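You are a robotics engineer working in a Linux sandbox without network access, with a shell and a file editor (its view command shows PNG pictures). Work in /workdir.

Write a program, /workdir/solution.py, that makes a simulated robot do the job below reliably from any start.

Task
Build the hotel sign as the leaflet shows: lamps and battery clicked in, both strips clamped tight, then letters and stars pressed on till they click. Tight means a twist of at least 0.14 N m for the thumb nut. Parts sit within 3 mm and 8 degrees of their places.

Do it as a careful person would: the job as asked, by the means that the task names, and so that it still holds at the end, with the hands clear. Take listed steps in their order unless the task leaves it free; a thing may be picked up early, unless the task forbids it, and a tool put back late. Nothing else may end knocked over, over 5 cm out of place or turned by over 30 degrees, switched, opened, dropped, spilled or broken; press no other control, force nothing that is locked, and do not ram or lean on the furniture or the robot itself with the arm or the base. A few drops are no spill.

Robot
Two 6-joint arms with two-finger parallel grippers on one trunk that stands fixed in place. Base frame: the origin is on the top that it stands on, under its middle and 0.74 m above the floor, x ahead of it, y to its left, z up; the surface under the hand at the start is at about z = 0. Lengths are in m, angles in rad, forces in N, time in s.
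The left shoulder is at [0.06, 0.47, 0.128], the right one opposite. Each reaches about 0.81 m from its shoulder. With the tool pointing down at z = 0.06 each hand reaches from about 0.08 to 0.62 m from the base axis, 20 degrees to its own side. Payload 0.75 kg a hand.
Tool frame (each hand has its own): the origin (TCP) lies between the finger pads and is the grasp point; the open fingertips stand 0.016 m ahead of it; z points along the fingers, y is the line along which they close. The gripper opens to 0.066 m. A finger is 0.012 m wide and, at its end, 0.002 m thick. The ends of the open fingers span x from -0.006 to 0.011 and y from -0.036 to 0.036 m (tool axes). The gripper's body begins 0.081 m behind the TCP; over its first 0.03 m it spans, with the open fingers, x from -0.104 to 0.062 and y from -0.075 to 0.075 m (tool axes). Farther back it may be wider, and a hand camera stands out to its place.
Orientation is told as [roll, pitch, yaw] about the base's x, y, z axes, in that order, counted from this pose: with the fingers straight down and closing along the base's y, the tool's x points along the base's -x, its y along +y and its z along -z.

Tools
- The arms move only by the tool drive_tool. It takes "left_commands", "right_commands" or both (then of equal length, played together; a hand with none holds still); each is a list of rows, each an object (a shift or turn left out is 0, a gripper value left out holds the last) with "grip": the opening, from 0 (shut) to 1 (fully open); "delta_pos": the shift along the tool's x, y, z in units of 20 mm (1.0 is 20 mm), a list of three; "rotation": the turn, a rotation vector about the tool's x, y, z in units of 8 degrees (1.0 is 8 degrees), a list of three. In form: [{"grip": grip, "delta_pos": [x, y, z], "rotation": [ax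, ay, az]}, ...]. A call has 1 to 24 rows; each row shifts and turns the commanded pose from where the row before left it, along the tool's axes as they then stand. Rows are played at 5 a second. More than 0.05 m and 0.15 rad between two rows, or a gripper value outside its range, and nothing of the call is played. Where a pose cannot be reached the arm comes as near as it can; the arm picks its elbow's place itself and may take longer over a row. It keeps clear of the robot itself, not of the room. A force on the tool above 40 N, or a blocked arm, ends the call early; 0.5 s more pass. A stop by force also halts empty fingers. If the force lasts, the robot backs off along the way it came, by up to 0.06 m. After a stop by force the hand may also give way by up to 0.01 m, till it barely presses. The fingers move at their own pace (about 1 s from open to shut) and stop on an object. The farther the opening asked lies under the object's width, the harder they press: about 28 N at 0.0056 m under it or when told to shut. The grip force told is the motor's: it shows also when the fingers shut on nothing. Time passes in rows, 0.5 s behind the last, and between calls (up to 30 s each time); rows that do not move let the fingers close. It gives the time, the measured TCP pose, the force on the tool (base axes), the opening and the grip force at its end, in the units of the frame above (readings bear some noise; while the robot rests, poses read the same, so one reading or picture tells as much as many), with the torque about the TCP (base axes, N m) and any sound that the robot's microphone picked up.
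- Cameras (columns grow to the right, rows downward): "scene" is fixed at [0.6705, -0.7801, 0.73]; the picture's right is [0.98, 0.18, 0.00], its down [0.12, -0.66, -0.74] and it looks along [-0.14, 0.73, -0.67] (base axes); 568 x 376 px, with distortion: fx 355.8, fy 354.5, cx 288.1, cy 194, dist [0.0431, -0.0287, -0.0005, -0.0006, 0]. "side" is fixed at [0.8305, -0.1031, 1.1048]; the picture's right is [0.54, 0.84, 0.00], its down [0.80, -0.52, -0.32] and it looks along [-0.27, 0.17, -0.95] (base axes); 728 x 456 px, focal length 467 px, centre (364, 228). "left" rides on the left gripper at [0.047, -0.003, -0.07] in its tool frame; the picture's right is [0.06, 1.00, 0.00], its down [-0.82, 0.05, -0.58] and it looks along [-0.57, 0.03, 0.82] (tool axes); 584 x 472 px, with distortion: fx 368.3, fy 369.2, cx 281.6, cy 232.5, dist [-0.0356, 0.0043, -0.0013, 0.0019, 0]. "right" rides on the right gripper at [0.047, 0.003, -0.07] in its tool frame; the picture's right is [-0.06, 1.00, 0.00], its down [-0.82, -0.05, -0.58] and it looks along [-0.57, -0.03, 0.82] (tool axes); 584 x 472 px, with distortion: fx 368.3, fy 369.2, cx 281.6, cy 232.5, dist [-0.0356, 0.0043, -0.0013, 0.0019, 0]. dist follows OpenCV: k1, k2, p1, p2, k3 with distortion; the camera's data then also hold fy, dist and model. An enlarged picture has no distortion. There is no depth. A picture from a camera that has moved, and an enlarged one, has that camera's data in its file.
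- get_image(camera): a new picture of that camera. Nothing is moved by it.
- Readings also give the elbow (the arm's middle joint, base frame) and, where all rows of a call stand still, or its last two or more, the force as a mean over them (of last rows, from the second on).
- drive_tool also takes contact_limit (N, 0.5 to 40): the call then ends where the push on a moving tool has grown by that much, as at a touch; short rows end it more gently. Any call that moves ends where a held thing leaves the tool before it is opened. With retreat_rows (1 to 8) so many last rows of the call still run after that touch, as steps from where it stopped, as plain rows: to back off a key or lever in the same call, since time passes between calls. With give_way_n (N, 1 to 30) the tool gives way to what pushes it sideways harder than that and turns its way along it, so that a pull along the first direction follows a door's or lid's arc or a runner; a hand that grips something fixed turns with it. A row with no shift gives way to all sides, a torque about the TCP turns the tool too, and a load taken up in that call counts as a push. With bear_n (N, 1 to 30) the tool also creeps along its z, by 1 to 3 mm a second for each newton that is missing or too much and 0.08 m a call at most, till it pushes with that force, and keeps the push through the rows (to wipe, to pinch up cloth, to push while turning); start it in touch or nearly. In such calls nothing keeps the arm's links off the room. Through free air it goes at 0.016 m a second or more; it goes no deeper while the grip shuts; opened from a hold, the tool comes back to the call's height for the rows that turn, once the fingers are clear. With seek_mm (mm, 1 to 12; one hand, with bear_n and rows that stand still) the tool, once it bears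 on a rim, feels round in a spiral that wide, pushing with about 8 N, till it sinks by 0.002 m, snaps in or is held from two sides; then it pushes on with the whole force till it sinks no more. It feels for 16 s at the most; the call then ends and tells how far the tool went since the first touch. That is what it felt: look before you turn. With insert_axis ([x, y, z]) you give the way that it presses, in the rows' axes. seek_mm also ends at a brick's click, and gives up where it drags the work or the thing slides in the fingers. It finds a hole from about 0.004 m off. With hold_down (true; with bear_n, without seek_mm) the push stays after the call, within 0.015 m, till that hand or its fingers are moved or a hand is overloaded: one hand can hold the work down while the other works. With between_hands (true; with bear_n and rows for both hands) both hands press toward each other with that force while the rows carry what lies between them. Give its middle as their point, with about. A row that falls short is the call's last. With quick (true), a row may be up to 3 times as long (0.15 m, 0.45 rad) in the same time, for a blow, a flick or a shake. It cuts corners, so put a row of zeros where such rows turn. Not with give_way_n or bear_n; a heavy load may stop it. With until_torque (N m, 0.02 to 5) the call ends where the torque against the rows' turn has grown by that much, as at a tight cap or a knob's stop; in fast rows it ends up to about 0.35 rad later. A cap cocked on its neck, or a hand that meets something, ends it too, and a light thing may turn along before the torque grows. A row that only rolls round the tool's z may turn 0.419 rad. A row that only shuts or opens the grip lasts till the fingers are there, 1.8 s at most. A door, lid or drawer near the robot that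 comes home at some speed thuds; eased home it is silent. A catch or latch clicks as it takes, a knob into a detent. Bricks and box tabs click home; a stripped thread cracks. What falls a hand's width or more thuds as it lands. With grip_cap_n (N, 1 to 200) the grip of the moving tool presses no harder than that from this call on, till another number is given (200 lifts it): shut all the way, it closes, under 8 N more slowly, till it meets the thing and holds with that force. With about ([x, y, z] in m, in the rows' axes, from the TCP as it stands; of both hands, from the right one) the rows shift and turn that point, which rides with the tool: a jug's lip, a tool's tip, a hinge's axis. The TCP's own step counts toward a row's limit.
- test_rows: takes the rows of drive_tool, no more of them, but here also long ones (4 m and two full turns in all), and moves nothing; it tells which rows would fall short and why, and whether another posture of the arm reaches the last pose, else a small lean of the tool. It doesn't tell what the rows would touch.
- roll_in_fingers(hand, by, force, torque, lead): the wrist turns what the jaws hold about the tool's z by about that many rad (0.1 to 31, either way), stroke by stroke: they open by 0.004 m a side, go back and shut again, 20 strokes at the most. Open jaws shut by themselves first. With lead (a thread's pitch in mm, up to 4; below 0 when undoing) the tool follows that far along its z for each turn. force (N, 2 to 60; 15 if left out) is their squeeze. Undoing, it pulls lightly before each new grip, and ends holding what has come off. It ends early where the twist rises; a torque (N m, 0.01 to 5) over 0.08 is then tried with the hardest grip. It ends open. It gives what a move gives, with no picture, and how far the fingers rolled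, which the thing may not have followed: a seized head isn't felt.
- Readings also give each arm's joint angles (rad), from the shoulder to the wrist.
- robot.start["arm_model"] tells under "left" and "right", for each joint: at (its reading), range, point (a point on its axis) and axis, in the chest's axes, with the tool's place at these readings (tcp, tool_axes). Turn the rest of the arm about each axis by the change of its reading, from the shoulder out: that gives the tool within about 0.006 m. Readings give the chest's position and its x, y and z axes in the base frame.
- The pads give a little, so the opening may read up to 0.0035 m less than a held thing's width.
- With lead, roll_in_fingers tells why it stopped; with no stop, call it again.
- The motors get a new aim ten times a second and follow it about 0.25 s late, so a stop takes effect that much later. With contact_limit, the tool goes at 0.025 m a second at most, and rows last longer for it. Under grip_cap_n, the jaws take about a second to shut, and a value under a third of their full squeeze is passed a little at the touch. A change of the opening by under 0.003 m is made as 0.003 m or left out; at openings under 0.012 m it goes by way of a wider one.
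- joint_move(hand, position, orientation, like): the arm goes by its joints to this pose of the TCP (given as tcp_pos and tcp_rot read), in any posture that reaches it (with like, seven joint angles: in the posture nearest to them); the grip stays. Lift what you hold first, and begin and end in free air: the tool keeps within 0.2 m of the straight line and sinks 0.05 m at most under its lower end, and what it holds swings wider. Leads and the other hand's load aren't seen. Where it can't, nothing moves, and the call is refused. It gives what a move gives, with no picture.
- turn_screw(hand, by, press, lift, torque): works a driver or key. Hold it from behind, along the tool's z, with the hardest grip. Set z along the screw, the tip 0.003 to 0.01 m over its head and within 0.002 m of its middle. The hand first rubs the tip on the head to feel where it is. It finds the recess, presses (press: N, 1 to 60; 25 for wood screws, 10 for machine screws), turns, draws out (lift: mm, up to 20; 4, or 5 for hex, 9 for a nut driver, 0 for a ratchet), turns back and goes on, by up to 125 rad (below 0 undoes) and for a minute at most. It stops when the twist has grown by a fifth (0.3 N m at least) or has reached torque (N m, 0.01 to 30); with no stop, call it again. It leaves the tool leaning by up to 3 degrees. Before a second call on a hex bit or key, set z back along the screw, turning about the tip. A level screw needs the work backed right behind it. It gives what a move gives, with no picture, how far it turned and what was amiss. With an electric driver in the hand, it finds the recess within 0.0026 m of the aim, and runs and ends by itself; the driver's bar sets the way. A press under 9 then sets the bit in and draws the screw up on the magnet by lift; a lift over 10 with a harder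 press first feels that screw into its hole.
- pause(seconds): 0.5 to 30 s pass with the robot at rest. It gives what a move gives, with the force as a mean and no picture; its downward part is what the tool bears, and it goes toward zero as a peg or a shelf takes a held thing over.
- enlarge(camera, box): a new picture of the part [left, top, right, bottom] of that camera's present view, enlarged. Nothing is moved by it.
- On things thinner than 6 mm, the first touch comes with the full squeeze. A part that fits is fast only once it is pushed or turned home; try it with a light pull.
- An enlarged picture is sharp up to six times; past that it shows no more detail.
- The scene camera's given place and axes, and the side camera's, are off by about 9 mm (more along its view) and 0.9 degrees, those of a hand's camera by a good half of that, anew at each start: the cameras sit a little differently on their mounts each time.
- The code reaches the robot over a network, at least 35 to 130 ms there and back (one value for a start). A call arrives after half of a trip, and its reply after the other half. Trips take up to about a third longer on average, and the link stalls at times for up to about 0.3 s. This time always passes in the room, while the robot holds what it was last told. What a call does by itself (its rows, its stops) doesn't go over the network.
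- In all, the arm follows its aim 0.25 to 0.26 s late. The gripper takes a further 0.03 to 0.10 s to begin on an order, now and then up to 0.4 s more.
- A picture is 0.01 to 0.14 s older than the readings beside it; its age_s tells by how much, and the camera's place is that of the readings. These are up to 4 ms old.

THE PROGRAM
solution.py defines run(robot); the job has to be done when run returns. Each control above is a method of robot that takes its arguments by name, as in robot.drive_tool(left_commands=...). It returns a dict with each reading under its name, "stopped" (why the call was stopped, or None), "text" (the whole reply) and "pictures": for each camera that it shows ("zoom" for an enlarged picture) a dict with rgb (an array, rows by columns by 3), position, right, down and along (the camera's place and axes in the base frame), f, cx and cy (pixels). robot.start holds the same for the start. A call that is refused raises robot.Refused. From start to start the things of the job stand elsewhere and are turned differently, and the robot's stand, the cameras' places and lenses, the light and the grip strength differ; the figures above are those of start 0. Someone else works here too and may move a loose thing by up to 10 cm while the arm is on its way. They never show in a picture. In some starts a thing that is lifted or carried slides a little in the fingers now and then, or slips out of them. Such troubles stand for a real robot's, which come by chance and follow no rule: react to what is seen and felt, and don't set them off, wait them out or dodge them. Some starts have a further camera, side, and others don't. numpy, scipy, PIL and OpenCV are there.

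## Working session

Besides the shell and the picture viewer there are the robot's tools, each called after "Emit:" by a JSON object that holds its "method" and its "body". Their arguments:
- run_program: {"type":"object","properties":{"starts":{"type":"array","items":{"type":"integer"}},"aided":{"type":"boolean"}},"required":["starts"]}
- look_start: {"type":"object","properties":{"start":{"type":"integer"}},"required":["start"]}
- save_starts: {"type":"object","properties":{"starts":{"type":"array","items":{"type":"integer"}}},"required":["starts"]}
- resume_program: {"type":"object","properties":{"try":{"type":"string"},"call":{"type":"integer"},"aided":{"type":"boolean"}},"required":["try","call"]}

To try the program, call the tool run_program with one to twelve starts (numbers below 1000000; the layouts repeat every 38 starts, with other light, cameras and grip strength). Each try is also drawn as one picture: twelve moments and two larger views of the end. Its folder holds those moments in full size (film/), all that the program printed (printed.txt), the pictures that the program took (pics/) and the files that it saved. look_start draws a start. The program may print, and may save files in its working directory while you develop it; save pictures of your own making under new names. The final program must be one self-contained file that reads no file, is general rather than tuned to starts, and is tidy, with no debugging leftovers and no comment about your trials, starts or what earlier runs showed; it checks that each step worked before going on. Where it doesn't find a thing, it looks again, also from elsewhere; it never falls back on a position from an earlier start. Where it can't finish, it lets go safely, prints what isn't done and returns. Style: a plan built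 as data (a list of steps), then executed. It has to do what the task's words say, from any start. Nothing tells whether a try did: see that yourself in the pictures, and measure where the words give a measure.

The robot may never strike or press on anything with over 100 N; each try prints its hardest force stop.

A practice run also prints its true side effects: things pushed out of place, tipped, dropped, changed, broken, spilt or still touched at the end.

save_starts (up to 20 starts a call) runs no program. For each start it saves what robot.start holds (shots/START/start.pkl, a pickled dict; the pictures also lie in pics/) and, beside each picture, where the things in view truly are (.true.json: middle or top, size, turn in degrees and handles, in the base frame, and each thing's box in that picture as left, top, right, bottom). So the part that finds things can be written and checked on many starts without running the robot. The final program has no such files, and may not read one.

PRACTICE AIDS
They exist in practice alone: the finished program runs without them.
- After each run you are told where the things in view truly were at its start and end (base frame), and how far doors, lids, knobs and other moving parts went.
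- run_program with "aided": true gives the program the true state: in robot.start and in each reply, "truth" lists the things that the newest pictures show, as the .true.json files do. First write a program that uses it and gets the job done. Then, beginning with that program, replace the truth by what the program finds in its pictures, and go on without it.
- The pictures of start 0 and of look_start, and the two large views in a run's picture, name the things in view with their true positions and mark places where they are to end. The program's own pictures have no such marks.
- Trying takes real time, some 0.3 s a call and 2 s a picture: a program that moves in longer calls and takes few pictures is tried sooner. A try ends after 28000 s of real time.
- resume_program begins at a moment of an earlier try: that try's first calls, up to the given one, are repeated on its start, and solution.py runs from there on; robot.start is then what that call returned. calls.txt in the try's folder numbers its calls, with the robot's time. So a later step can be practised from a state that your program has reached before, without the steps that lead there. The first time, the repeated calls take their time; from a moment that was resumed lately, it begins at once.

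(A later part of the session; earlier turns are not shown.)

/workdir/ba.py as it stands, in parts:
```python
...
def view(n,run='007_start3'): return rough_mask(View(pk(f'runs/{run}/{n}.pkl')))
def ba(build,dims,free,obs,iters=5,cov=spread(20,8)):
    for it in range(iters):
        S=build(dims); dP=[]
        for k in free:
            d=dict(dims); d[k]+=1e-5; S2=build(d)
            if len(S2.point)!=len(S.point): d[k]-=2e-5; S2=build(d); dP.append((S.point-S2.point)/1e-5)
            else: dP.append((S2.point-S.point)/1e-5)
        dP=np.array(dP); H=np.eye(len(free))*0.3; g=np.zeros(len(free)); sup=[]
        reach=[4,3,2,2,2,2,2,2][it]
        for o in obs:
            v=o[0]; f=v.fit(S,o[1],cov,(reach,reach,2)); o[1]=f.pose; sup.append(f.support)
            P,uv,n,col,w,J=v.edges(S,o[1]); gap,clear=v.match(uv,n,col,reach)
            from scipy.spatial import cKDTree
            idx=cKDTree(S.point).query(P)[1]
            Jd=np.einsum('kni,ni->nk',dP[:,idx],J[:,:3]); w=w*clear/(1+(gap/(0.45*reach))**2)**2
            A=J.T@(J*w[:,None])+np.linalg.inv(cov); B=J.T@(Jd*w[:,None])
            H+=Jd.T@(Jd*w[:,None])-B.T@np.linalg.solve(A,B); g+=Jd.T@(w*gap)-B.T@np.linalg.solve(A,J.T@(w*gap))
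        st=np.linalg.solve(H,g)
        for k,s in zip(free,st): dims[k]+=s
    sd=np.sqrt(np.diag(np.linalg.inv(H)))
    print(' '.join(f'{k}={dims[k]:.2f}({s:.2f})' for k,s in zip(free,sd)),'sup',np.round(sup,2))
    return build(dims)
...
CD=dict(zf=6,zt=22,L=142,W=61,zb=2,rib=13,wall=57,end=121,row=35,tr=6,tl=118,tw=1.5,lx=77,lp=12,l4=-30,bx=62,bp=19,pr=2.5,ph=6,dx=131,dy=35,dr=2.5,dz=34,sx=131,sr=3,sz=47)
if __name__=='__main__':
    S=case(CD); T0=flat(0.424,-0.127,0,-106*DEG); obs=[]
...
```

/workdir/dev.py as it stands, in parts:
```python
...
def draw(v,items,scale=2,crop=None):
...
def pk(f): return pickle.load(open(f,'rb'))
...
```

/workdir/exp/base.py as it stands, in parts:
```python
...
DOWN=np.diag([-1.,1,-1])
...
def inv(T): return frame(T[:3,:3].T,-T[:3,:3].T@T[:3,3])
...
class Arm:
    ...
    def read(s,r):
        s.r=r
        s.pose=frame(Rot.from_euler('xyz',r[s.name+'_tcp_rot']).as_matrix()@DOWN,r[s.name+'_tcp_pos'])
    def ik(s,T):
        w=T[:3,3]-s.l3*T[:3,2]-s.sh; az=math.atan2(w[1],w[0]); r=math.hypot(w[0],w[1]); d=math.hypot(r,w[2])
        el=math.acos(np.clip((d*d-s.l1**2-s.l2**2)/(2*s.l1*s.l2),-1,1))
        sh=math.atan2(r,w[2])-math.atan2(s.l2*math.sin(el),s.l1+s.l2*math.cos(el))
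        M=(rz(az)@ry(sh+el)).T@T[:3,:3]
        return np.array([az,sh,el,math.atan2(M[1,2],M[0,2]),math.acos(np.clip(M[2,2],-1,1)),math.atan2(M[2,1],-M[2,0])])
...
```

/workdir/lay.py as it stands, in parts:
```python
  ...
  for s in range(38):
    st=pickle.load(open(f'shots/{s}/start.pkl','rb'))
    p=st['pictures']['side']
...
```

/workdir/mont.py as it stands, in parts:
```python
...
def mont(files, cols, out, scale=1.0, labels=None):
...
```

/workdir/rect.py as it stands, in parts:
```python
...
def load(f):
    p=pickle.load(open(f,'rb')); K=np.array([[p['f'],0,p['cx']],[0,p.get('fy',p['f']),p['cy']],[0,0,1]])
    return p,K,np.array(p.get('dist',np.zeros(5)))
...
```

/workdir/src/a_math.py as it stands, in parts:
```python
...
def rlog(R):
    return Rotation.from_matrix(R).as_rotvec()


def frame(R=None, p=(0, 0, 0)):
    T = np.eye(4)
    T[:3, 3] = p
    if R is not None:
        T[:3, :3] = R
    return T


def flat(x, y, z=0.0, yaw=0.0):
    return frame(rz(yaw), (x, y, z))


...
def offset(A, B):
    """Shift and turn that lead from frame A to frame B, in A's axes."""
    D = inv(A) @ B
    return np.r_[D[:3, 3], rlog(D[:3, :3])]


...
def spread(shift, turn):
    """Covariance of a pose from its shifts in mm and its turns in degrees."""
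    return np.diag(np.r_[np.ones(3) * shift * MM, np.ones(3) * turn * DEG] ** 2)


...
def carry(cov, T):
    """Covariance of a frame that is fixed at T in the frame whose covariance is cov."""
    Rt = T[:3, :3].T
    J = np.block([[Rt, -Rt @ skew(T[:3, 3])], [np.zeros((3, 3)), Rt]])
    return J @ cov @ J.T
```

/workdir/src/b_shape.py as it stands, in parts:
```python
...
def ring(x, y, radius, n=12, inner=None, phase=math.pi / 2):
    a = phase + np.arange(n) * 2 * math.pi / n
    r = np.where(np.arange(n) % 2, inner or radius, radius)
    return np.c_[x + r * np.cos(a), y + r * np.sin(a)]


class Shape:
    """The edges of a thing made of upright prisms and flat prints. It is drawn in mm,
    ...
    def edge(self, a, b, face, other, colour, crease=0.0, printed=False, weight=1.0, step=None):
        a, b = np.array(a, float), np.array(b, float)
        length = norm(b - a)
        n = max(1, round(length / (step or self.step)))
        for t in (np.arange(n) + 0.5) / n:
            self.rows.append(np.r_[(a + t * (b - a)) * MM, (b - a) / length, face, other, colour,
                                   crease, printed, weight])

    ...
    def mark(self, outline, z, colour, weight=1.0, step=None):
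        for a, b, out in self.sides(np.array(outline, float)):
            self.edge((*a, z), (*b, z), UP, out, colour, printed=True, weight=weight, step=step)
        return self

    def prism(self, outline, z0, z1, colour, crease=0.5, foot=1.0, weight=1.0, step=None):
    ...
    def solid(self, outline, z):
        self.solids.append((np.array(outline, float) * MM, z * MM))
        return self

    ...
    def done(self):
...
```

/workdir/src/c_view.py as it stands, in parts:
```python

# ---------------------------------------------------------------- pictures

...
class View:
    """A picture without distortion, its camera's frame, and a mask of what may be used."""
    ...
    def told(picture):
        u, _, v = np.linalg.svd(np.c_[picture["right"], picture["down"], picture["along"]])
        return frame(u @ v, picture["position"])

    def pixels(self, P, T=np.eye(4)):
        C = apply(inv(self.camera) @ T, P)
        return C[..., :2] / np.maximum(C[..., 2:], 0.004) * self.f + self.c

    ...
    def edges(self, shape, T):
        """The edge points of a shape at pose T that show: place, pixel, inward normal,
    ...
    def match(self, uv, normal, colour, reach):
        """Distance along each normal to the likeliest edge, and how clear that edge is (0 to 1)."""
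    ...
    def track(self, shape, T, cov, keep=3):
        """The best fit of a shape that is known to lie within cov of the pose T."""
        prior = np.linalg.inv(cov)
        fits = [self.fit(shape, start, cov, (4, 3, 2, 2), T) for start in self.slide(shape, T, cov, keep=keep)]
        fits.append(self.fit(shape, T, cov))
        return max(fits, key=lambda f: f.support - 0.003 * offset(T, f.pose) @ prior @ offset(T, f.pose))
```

View /workdir/tmp/m.png

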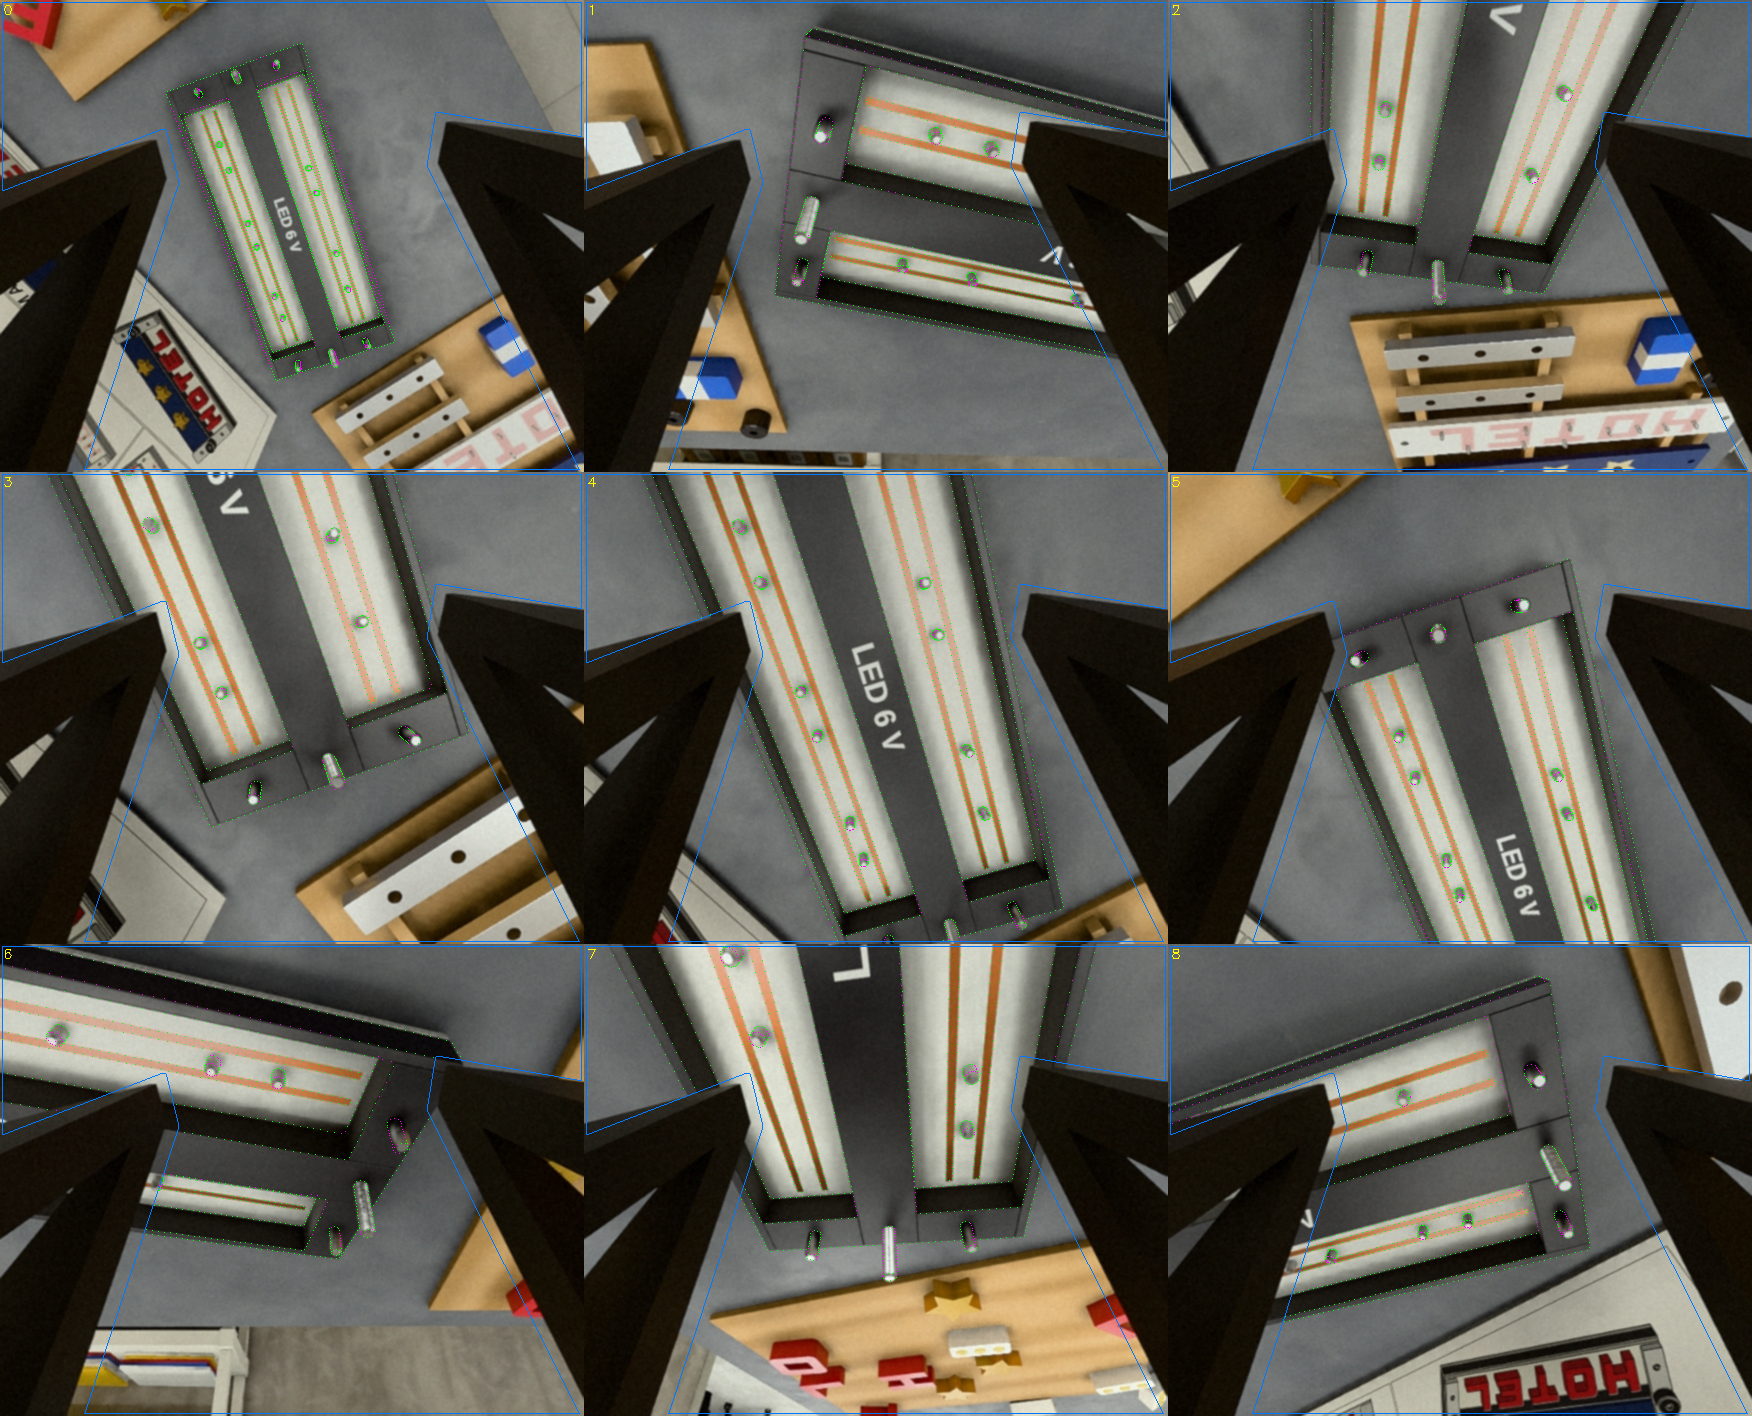

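```bash
cd /workdir; cat > ba2.py <<'E'
from ba import *
def letter(k):
    def b(d):
        s=Shape(1.2); w,h,a,c=d['w'],d['h'],d['a'],d['c']; H=d['H']
        if k=='H': o=[(-w,-h),(-w+a,-h),(-w+a,-c/2),(w-a,-c/2),(w-a,-h),(w,-h),(w,h),(w-a,h),(w-a,c/2),(-w+a,c/2),(-w+a,h),(-w,h)]
        if k=='O': o=box(-w,w,-h,h,d['r'])
        if k=='T': o=[(-a/2,-h),(a/2,-h),(a/2,h-c),(w,h-c),(w,h),(-w,h),(-w,h-c),(-a/2,h-c)]
        if k=='E': m=d['m'];e=d['e']; o=[(-w,-h),(w,-h),(w,-h+c),(-w+a,-h+c),(-w+a,-e/2),(m,-e/2),(m,e/2),(-w+a,e/2),(-w+a,h-c),(w,h-c),(w,h),(-w,h)]
        if k=='L': o=[(-w,-h),(w,-h),(w,-h+c),(-w+a,-h+c),(-w+a,h),(-w,h)]
        s.prism(o,0,H,RED)
        if k=='O': s.prism(box(-w+a,w-a,-h+c,h-c,1.5)[::-1],0,H,RED)
        return s.done()
    return b
def star(d): return Shape(1.2).prism(ring(0,0,d['R'],10,d['r']),0,d['H'],ANY,crease=1).done()
def lamp(d):
    s=Shape(1.2).prism(box(-d['L'],d['L'],-d['W'],d['W'],d['r']),0,d['H'],WHITE)
    for k in(-1,0,1): s.mark(ring(k*d['p'],0,d['R']),d['Z'],YELLOW)
    return s.done()
def bat(d):
    s=Shape(1.2).prism(box(-d['L'],d['L'],-d['W'],d['W'],d['r']),0,d['H'],BLUE)
    for k in(-1,1): s.edge((k*d['b'],-14,d['H']),(k*d['b'],14,d['H']),UP,(-k,0,0),BLUE,printed=True)
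    return s.done()
def nut(d): return Shape(1).prism(ring(0,0,d['R'],14),0,d['H'],DARK).prism(ring(0,0,d['r'],12)[::-1],0,d['H'],ANY,foot=0,crease=1).done()
def bar(d):
    s=Shape(1.5).prism(box(-d['W'],d['W'],-d['L'],d['L'],1),0,d['H'],WHITE)
    for k in(-1,0,1): s.mark(ring(0,k*d['p'],d['r'] if k else d['r0']),d['H'],DARK)
    return s.done()
def sstrip(d):
    s=Shape(2).prism(box(-d['L'],d['L'],-d['W'],d['W'],1),0,d['H'],BLUE)
    for k in(-1,1): s.mark(ring(k*d['hx'],0,d['hr']),d['H'],ANY)
    for k in(-1,0,1):
        s.mark(ring(k*d['p'],d['y'],d['R'],10,d['r']),d['H'],(0.8,0.5,-0.3),step=1.2)
        s.mark(ring(k*d['p'],d['y'],d['pr'],5),d['pz'],LIGHT,step=1)
    return s.done()
def lstrip(d):
    s=Shape(2).prism(box(-d['L'],d['L'],-d['W'],d['W'],1),0,d['H'],WHITE)
    for k in(-1,1): s.mark(ring(k*d['hx'],0,d['hr']),d['H'],DARK)
    for i,k in enumerate('HOTEL'):
        for j,(o,z) in enumerate(letter(k)(dict(LD,w=d['w'],h=d['h'],a=d['a'],c=d['c'],e=d['e'],m=d['m'],r=0.01)).solids):
            if j: o=box(-d['w']+d['a'],d['w']-d['a'],-d['h']+d['c'],d['h']-d['c'])[::-1]*MM
            elif k=='O': o=box(-d['w'],d['w'],-d['h'],d['h'])*MM
            s.mark(o/MM+[d['x'+k],d['y']],d['H'],PINK,step=1.5)
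    return s.done()
LD=dict(w=17,h=20,a=9.5,c=9.5,H=14,r=6,m=12,e=8)
def run(name,build,dims,free,views,T0,yaws=(0,),sig=7):
    S=build(dims); obs=[]
    for n in views:
        v=view(n); best=None
        hand=pk(f'runs/007_start3/{n}.pkl')['hand']
        for y in yaws:
            T=T0@flat(0,0,0,y*DEG); f=v.track(S,T,spread((sig,sig,4),(2,2,6)),keep=5); f=v.track(S,f.pose,spread((1,1,4),3))
            if best is None or f.support>best.support: best=f
        obs.append([v,best.pose])
    print(name,end=': '); S=ba(build,dims,free.split(),obs,6)
    for v,T in obs: ims.append(draw(v,[(S,T)],2,(*v.pixels(np.array([0,0,0.01]),T),75)))
    return obs
ims=[]
if __name__=='__main__':
    run('H',letter('H'),dict(LD),'w a c H',['h_0','h_1','h_2'],flat(0.517,0.195,0.006,90*DEG))
    run('O',letter('O'),dict(LD),'w a c H r',['o_2','l_1','l_2'],flat(0.588,0.136,0.006,-97*DEG))
    run('T',letter('T'),dict(LD),'w a c H',['t_0','t_1'],flat(0.586,0.302,0.006,69*DEG))
    run('E',letter('E'),dict(LD),'w a c H m e',['e_0','e_1','e_2'],flat(0.348,0.139,0.006,125*DEG))
    run('L',letter('L'),dict(LD),'w a c H',['l_0','l_1','l_2'],flat(0.595,0.2,0.006,90*DEG))
    run('star',star,dict(R=19,r=8.5,H=14),'R r',['s_0','s_1','s_2'],flat(0.485,0.245,0.006,0),range(0,72,12))
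    run('lamp',lamp,dict(L=21,W=9,r=3,H=12,p=13,R=3.8,Z=12.3),'W r H p R',['lamp_0','lamp_1','lamp_2'],flat(0.448,0.153,0.006,-6*DEG))
    run('bat',bat,dict(L=28,W=14,r=3,H=15,b=8),'W r H b',['bat_0','bat_1','bat_2'],flat(0.535,-0.355,0.006,90*DEG))
    run('nut',nut,dict(R=11,r=3.2,H=14),'r H',['nut_0','nut_1'],flat(0.582,-0.386,0.006,121*DEG),(0,12))
    run('bar',bar,dict(L=58,W=10,r=3.2,r0=3.4,H=8,p=35),'W r r0 H p',['bar_0','bar_1','bar_2'],flat(0.41,-0.379,0.016,90*DEG))
    o1=run('ss',sstrip,dict(L=141,W=25,H=5,hx=131,hr=3.2,p=60,y=0,R=20,r=9,pr=3.5,pz=12),'H hr p y R r pr pz',['ss_0','ss_1','ss_2','ls_0','ls_1'],flat(0.48,-0.525,0.016,180*DEG))
    o2=run('ls',lstrip,dict(L=141,W=25,H=5,hx=131,hr=3.2,y=0,w=17,h=20,a=9.5,c=9.5,e=8,m=12,xH=-88,xO=-44,xT=0,xE=44,xL=88),'W H hx hr y w h a c e m xH xO xT xE xL',[f'ls_{i}' for i in range(9)],flat(0.48,-0.443,0.016,180*DEG))
    pickle.dump([[o[1] for o in o1],[o[1] for o in o2]],open('tmp/strip_poses.pkl','wb'))
    mont(ims[:36],6,'tmp/m.png')
E
python3 ba2.py
```

```text
H: w=17.10(0.06) a=9.58(0.07) c=8.96(0.13) H=13.69(0.14) sup [0.94 0.84 0.78]
O: w=17.46(0.09) a=9.83(0.11) c=9.07(0.10) H=14.00(0.22) r=5.35(0.24) sup [0.88 0.89 0.44]
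T: w=17.05(0.11) a=9.89(0.11) c=9.81(0.10) H=13.99(0.19) sup [0.93 0.87]
E: w=16.90(0.06) a=9.88(0.14) c=8.90(0.05) H=13.80(0.18) m=11.81(0.09) e=9.00(0.11) sup [0.89 0.85 0.86]
L: w=17.11(0.08) a=9.82(0.12) c=9.64(0.08) H=13.76(0.19) sup [0.93 0.86 0.77]
star: R=21.48(0.32) r=10.95(0.21) sup [0.85 0.86 0.79]
lamp: W=9.07(0.06) r=3.19(0.28) H=12.10(0.13) p=12.98(0.08) R=4.00(0.04) sup [0.52 0.97 0.98]
bat: W=13.93(0.04) r=3.16(0.18) H=14.75(0.19) b=8.19(0.03) sup [0.95 0.88 0.87]
nut: r=3.51(0.07) H=13.43(0.33) sup [0.94 0.97]
bar: W=9.96(0.03) r=3.45(0.06) r0=3.48(0.08) H=7.77(0.18) p=35.12(0.09) sup [0.91 0.99 0.89]
ss: H=4.20(0.18) hr=3.32(0.11) p=60.31(0.04) y=-0.11(0.03) R=19.76(0.06) r=9.75(0.03) pr=2.92(0.06) pz=10.03(0.22) sup [0.93 0.95 0.92 0.91 0.92]
ls: W=25.01(0.02) H=4.70(0.12) hx=131.12(0.10) hr=3.37(0.06) y=-0.04(0.02) w=17.11(0.02) h=20.02(0.02) a=10.08(0.03) c=9.04(0.03) e=9.08(0.08) m=12.06(0.10) xH=-92.10(0.08) xO=-46.02(0.08) xT=0.03(0.09) xE=46.22(0.09) xL=88.24(0.25) sup [0.91 0.92 0.94 0.51 0.73 0.83 0.89 0.97 0.98]
```

View /workdir/tmp/m.png

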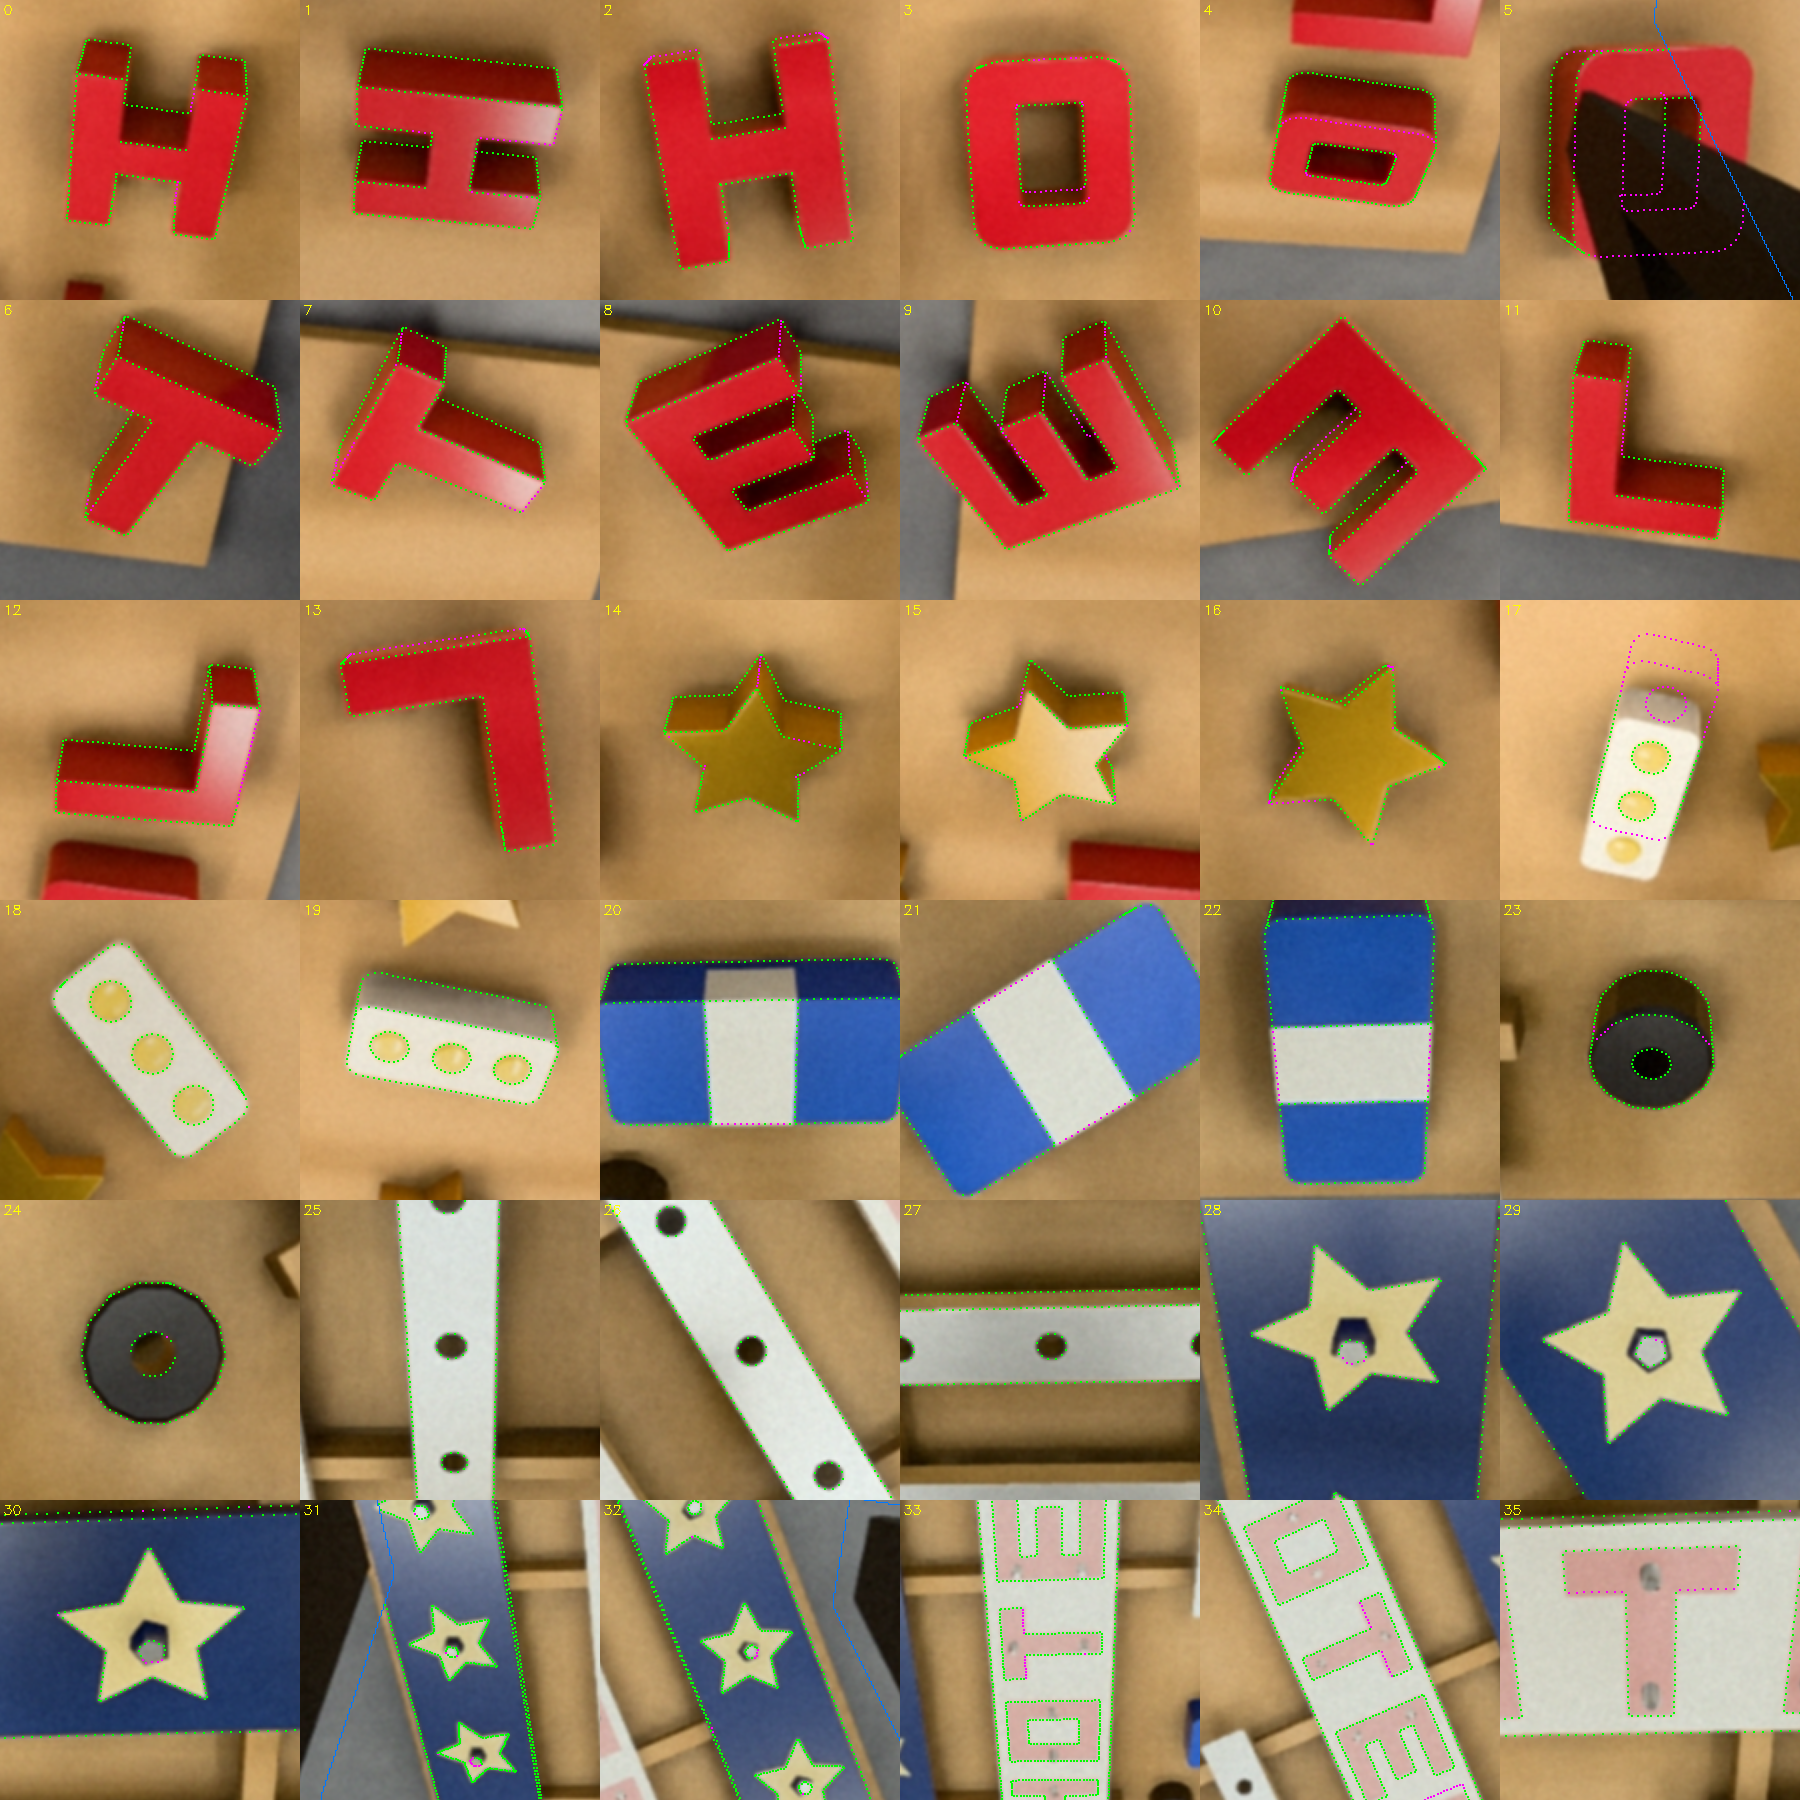

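```bash
cd /workdir; cat > ba3.py <<'E'
from ba import *
from scipy.spatial import cKDTree
def fingers(d,w):
    s=Shape(1.0); s.solid(box(0,1,0,1),-1000)
    for k in(-1,1):
        P=lambda x,y,z:(x,k*(w/2+y),z)
        A=P(d['ax'],0,d['az']); B=P(d['bx'],0,d['bz']); A2=P(d['ax'],d['t'],d['az'])
        s.edge(A,B,-UP,(0,-k,0),DARK,printed=True,step=0.7)
        s.edge(B,P(d['cx'],d['cy'],-25),-UP,(0,-k,0),DARK,printed=True)
        s.edge(A2,P(d['ex'],d['ey'],-15),-UP,(1,0,0),DARK,printed=True)
        s.edge(A,P(d['gx'],d['gy'],-15),-UP,(1,0,0),ANY,printed=True,weight=0.3)
    return s.done()
def hand(st,h): return frame(Rotation.from_euler('xyz',st[h+'_tcp_rot']).as_matrix()@DOWN,st[h+'_tcp_pos'])
if __name__=='__main__':
    from PIL import Image
    st=pk('shots/3/start.pkl'); v=View(st['pictures']['right']); C=inv(hand(st,'right'))@v.camera; print(C[:3]*[1,1,1,1000])
    ims=[]
    for n,w in[('044',66),('047',19.8),('049',0)]:
        p=json.load(open(f'runs/005_start3/pics/{n}_right.json')); p['rgb']=np.array(Image.open(f'runs/005_start3/pics/{n}_right.png').convert('RGB'))
        v=View(p,C); g=(255*(np.clip(v.rgb,0,255)/255.)**0.45).astype(np.uint8)[:,:,::-1].copy()
        for k in(-1,1):
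            for x in(-6,11):
                cv2.circle(g,tuple(v.pixels(np.array([x,k*w/2,16])*MM).round().astype(int)),3,(0,0,255))
        ims.append(g)
    mont(ims,3,'tmp/m.png')
E
python3 ba3.py
```

```text
[[ -0.06  -0.82  -0.57  46.7 ]
 [  1.    -0.05  -0.03   2.38]
 [ -0.    -0.57   0.82 -69.9 ]]
```

View /workdir/tmp/m.png

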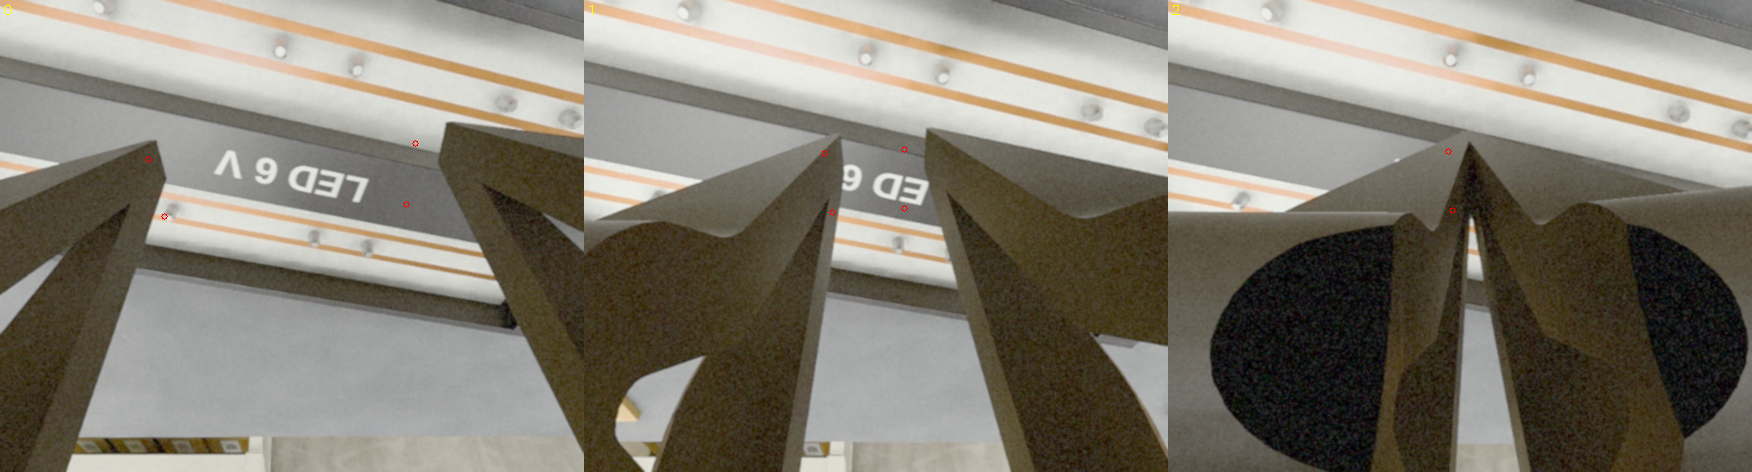

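```bash
cd /workdir; cat > ba4.py <<'E'
from ba3 import *
from PIL import Image
st=pk('shots/3/start.pkl'); v=View(st['pictures']['right']); C=inv(hand(st,'right'))@v.camera
# triangulate from openings 66 and 20 with hand-picked corners, to get a first guess
def ray(uv): r=np.r_[(np.array(uv)-v.c)/v.f,1]@C[:3,:3].T; return r
def tri(u1,u2,dy):
    a,b=ray(u1),ray(u2); t=np.linalg.lstsq(np.c_[a,-b],[0,dy,0],rcond=None)[0]; return (C[:3,3]+a*t[0])/MM
for n,a,b,dy in[('LA',(156,140),(838-584,133),-0.0231),('LB',(166,179),(842-584,171),-0.0231),('RA',(447,122),(928-584,128),0.0231),('RB',(440,161),(926-584,167),0.0231),('Lhole',(130,204),(835-584,199),-0.0231),('Rhole',(482,183),(947-584,192),0.0231)]:
    print(n,tri(a,b,dy))
D=dict(ax=8.5,az=16,bx=-3.5,bz=16,t=0.5,cx=-17,cy=2,ex=17,ey=15,gx=17,gy=1)
obs=[]
for s in range(38):
    st=pk(f'shots/{s}/start.pkl')
    for h in('left','right'):
        v=View(st['pictures'][h]); v.camera=inv(hand(st,h))@v.camera; v.rgb=np.sqrt(np.clip(v.rgb,0,255))*16
        obs.append([v,np.eye(4),66,h])
for n,w in[('044',66),('047',19.8)]:
    p=json.load(open(f'runs/005_start3/pics/{n}_right.json')); p['rgb']=np.array(Image.open(f'runs/005_start3/pics/{n}_right.png').convert('RGB'))
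    v=View(p,C); v.rgb=np.sqrt(np.clip(v.rgb,0,255))*16; obs.append([v,np.eye(4),w,'right'])
def cov_of(v): return carry(spread(4,0.35),inv(v.camera))
free=list(D)
for it in range(12):
    H=np.eye(len(free))*0.05; g=np.zeros(len(free)); sup=[]; cache={}
    reach=[12,10,8,8,6,5,4,3,2,2,2,2][it]
    for o in obs:
        v,T,w,h=o
        if w not in cache:
            S=fingers(D,w); dP=[]
            for k in free:
                d=dict(D); d[k]+=1e-5; dP.append((fingers(d,w).point-S.point)/1e-5)
            cache[w]=S,np.array(dP)
        S,dP=cache[w]; cov=cov_of(v)
        if it in(0,3,6): T=v.track(S,np.eye(4),cov).pose
        f=v.fit(S,T,cov,(reach,reach,max(2,reach/2)),np.eye(4)); o[1]=T=f.pose; sup.append(f.support)
        P,uv,n,col,wt,J=v.edges(S,T); gap,clear=v.match(uv,n,col,reach)
        idx=cKDTree(S.point).query(P)[1]; Jd=np.einsum('kni,ni->nk',dP[:,idx],J[:,:3]); wt=wt*clear/(1+(gap/(0.45*reach))**2)**2
        pr=np.linalg.inv(cov); A=J.T@(J*wt[:,None])+pr; B=J.T@(Jd*wt[:,None])
        H+=Jd.T@(Jd*wt[:,None])-B.T@np.linalg.solve(A,B); g+=Jd.T@(wt*gap)-B.T@np.linalg.solve(A,J.T@(wt*gap)-pr@offset(np.eye(4),T))
    for k,s in zip(free,np.linalg.solve(H,g)): D[k]+=s
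sd=np.sqrt(np.diag(np.linalg.inv(H))); print(' '.join(f'{k}={D[k]:.2f}({s:.2f})' for k,s in zip(free,sd)),np.round(np.percentile(sup,[0,10,50]),2))
for h in('left','right'):
    E=np.array([np.r_[((inv(o[1])@o[0].camera)[:3,3]-o[0].camera[:3,3])/MM,rlog(o[1][:3,:3])/DEG] for o in obs[:76] if o[3]==h]); print(h,E.mean(0),E.std(0),np.abs(E).max(0))
print([six(offset(np.eye(4),o[1])) for o in obs[-2:]+[obs[7]]])
mont([draw(o[0],[(fingers(D,o[2]),o[1])],1)[80:380] for o in obs[:4]+obs[-2:]],3,'tmp/m.png')
E
python3 ba4.py
```

```text
LA [ 16.59 -28.74  13.28]
LB [  6.6  -28.71  12.98]
RA [17.22 38.09 12.14]
RB [ 8.3  37.79 11.02]
Lhole [ 12.65 -28.4   -9.41]
Rhole [11.07 39.53 -5.68]
ax=9.23(0.45) az=15.41(0.45) bx=-1.13(0.45) bz=15.49(0.45) t=0.07(0.05) cx=-15.04(0.50) cy=3.65(0.11) ex=15.11(0.46) ey=14.10(0.33) gx=15.11(0.46) gy=14.11(0.37) [0.84 0.93 0.96]
left [ 0.19 -0.84 -0.19  0.1   0.    0.2 ] [5.01 3.54 5.65 0.28 0.26 0.22] [12.12  8.8  12.07  0.65  0.72  0.85]
right [ 0.24 -0.01  0.03 -0.09 -0.   -0.21] [4.92 2.24 6.47 0.27 0.25 0.27] [10.89  4.77 16.18  0.68  0.72  0.72]
[array([ 8.36,  4.54, -3.52, -0.28,  0.11, -0.22]), array([ 8.08,  4.58, -2.35, -0.22,  0.17, -0.22]), array([ 8.36,  4.52, -3.48, -0.32,  0.14, -0.25])]
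```

View /workdir/tmp/m.png

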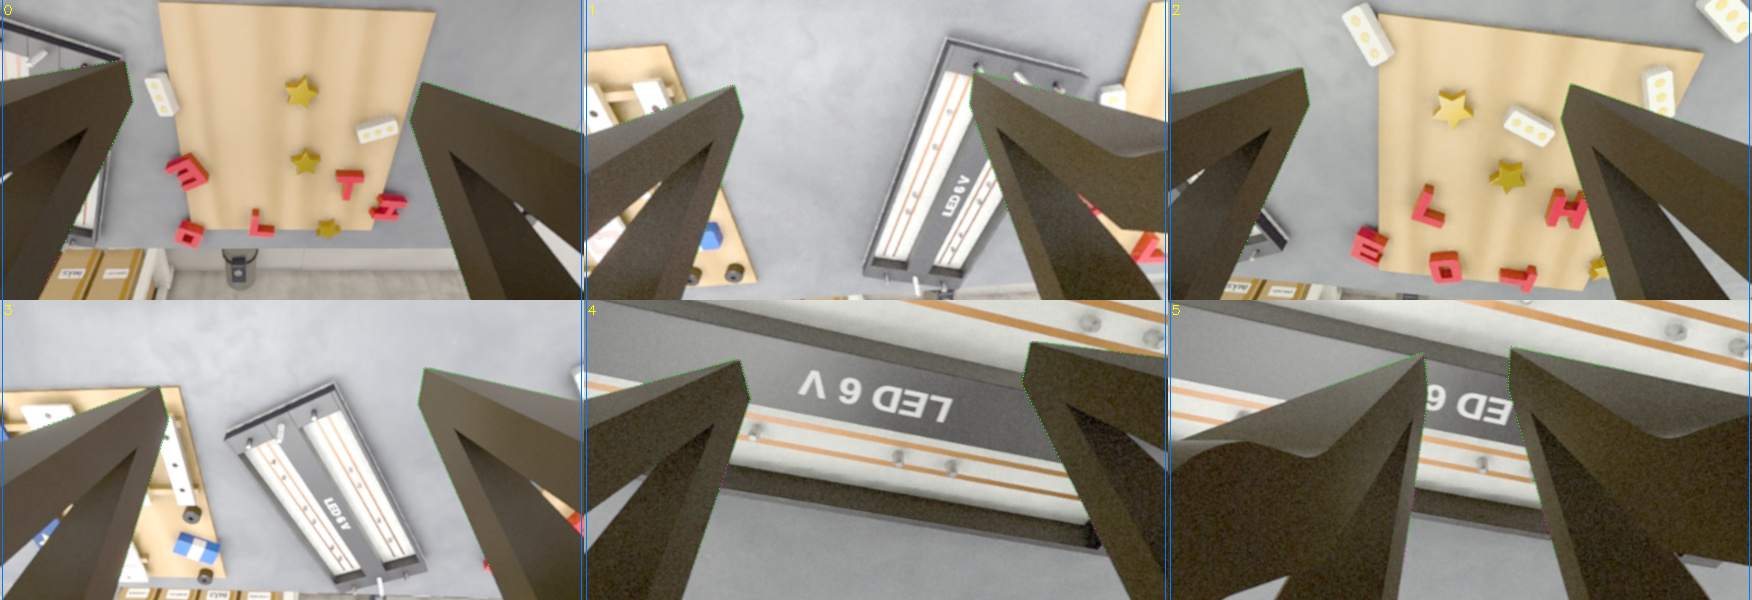

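```bash
cd /workdir; cat > err1.py <<'E'
from ba3 import *
import ba as B
exec(open('exp/base.py').read().split('class Arm:')[1].join(['class Arm:','']))
class Rb: start=pk('shots/3/start.pkl')
A=Arm(Rb,'right'); st=Rb.start
D=dict(ax=9.23,az=15.41,bx=-1.13,bz=15.49,t=0.07,cx=-15.04,cy=3.65,ex=15.11,ey=14.1,gx=15.11,gy=14.11)
v=View(st['pictures']['right']); C=v.camera=inv(hand(st,'right'))@v.camera; v.rgb=np.sqrt(np.clip(v.rgb,0,255))*16
f=v.track(fingers(D,66),np.eye(4),carry(spread(5,0.35),inv(v.camera))); mount=inv(f.pose)@C
sp=pk('tmp/strip_poses.pkl')
L=[(f'case_{i}',T,flat(0.424,-0.127,0,-106*DEG)) for i,T in enumerate(pk('tmp/case_poses.pkl'))]+[(f'ls_{i}',T,flat(0.48,-0.443,0.016,180*DEG)) for i,T in enumerate(sp[1]) if i not in(3,4)]
for n,T,T0 in L:
    p=pk(f'runs/007_start3/{n}.pkl'); cam=View.told(p); true=T0@inv(T)@cam@inv(mount); read=cam@inv(C)
    print(n,'q',A.ik(read),'dp',(true[:3,3]-read[:3,3])/MM,'dr',rlog(true[:3,:3]@read[:3,:3].T)/DEG,'dq',(A.ik(true)-A.ik(read))/DEG)
E
python3 err1.py; grep -E '^r  t' runs/007_start3/log.txt | cut -c1-130 | head -24
```

```text
r  t 2.5 p [ 427.  -276.1  234.9] e [ 3.   3.4 -6.1] dq [  0.5 -23.2  11.7  -9.2  -1.7  -1.1] F [9.6, 5.4, 1.7] w 0.066 0.1 None [
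r  t 5.9 p [445.2 -89.4 278.6] e [-1.2 -1.2  3.3] dq [ 1.8  8.6 -3.8 -4.5 -0.2  2.1] F [-9.1, -8.9, -6.4] w 0.066 0.0 None []
r  t 8.9 p [ 345.7 -224.4   86.8] e [-0.8 -1.3 -6.6] dq [  5.  -13.5  -5.6  -8.    4.3  10.4] F [6.4, 5.8, -0.8] w 0.066 0.0 None 
r  t 11.3 p [ 398.1 -174.4   96.5] e [ 1.7 -1.2  3.1] dq [ 7.   9.1 -3.5 -6.1  6.  10.7] F [-5.3, -6.9, -0.9] w 0.066 0.2 None []
r  t 13.2 p [ 405.5 -209.1  101.7] e [-0.1  1.  -6.3] dq [  1.7 -17.5   2.9 -12.3  -1.3  17.4] F [4.6, 3.9, -1.1] w 0.066 0.3 None
r  t 15.1 p [ 437.6 -106.5  109.8] e [2.  0.4 3.5] dq [ 4.9  2.   6.7 -9.6 -1.3  4.9] F [-7.5, -6.4, -0.2] w 0.066 0.0 None []
r  t 16.9 p [464.8 -12.2 109.2] e [ 1.7 -1.4  2.9] dq [ 5.5  7.7 -6.4 -6.9  6.2  9.1] F [-9.5, -10.3, -3.3] w 0.066 0.1 None []
r  t 19.6 p [390.3 -30.6  68.9] e [ -0.1   0.3 -14.8] dq [  2.  -29.4   4.7  -6.7   3.2  -1.7] F [8.2, 10.8, -1.3] w 0.066 0.0 Non
r  t 21.8 p [429.6 -86.9  70.5] e [ -1.    1.5 -13.2] dq [ -1.8 -32.1  12.7  -4.1  -7.5  -2.6] F [8.7, 9.5, 0.3] w 0.066 0.1 None 
r  t 24.2 p [ 439.  -245.    86.2] e [-0.7  3.1 -7.2] dq [ -2.5 -21.1   7.3 -10.1  -2.   -2. ] F [7.4, 5.9, -1.9] w 0.066 0.1 None
r  t 27.1 p [ 354.  -441.4  203.2] e [ 3.7  1.6 -3. ] dq [  8.2 -15.8   5.4 -18.4   6.9  14. ] F [7.2, 2.3, 1.2] w 0.066 0.1 None 
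r  t 30.2 p [ 514.9 -458.1  242.3] e [-2.4 -1.5 -1.5] dq [ 12.4   6.   -9.2 -24.1   1.2   8.3] F [-6.7, -0.8, -2.3] w 0.066 0.0 No
r  t 32.6 p [ 482.7 -485.3   85.6] e [2.7 1.9 2.4] dq [  3.5  -0.7   9.5 -18.8  -1.8  17.7] F [1.6, 0.5, 3.6] w 0.066 0.0 None []
r  t 34.4 p [ 568.1 -488.2   78.1] e [-1.9 -1.  -5.1] dq [  9.5   2.2 -21.4 -19.5  18.3  16.1] F [-12.2, -0.1, -2.1] w 0.066 0.1 N
r  t 36.3 p [ 388.5 -486.7   72. ] e [ -1.5   0.5 -11.2] dq [ 10.7 -26.4  -9.6 -22.7  15.6  24.5] F [8.6, -0.1, -0.7] w 0.066 0.0 
r  t 38.6 p [ 401.1 -451.1   89.9] e [-1.2 -1.  -6.2] dq [ 14.7 -11.3  -5.4 -28.   13.4  20.3] F [7.4, 1.8, -0.2] w 0.066 0.1 None
r  t 40.4 p [ 486.  -449.3   97.1] e [-6.3  0.8  1. ] dq [  4.8  24.9 -28.8 -23.   17.5  16.2] F [-8.0, -0.4, -1.6] w 0.066 0.1 No
r  t 42.2 p [ 574.8 -446.8   96.3] e [-7.5  3.3  0.2] dq [ -1.4  25.8 -38.3 -19.2  18.7   4. ] F [-8.9, -0.9, -1.6] w 0.066 0.2 No
r  t 45.2 p [ 524.2 -438.9   83. ] e [-1.6  4.1 -0.2] dq [ -1.6   2.8  -5.4 -18.    0.4  10.9] F [-6.7, -0.6, -0.3] w 0.066 0.1 No
r  t 47.0 p [ 439.8 -516.3   66.2] e [-1.7  8.7 -8.8] dq [-11.4 -23.2   0.2 -22.4  -8.    0.5] F [8.8, 0.2, -0.3] w 0.066 0.1 None
r  t 49.9 p [ 489.5 -530.    75.7] e [ -1.3   1.2 -10.6] dq [  5.6 -23.4   1.5 -30.1  -0.1  16.3] F [8.6, -0.7, -1.3] w 0.066 0.2 
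r  t 52.1 p [ 477.7 -564.    81.5] e [-2.3  5.2 -1.7] dq [ -1.6   7.4 -17.6 -20.7   8.6  16.3] F [-8.5, 2.3, -1.4] w 0.066 0.0 Non
r  t 54.4 p [ 354.8 -375.9   94.7] e [ 0.4  3.1 -2.9] dq [  0.4 -17.4   9.1 -16.6  -6.1   7.7] F [8.5, 1.1, 0.3] w 0.066 0.0 None 
r  t 57.4 p [ 423.1 -387.5  115.1] e [-2.1  0.3  1.3] dq [  3.8   9.7  -3.9 -18.    0.2   4.1] F [-3.8, -2.4, 0.6] w 0.066 0.1 NonTraceback (most recent call last):
  File "/workdir/err1.py", line 5, in <module>
    A=Arm(Rb,'right'); st=Rb.start
  File "<string>", line 7, in __init__
  File "<string>", line 10, in read
NameError: name 'Rot' is not defined
```

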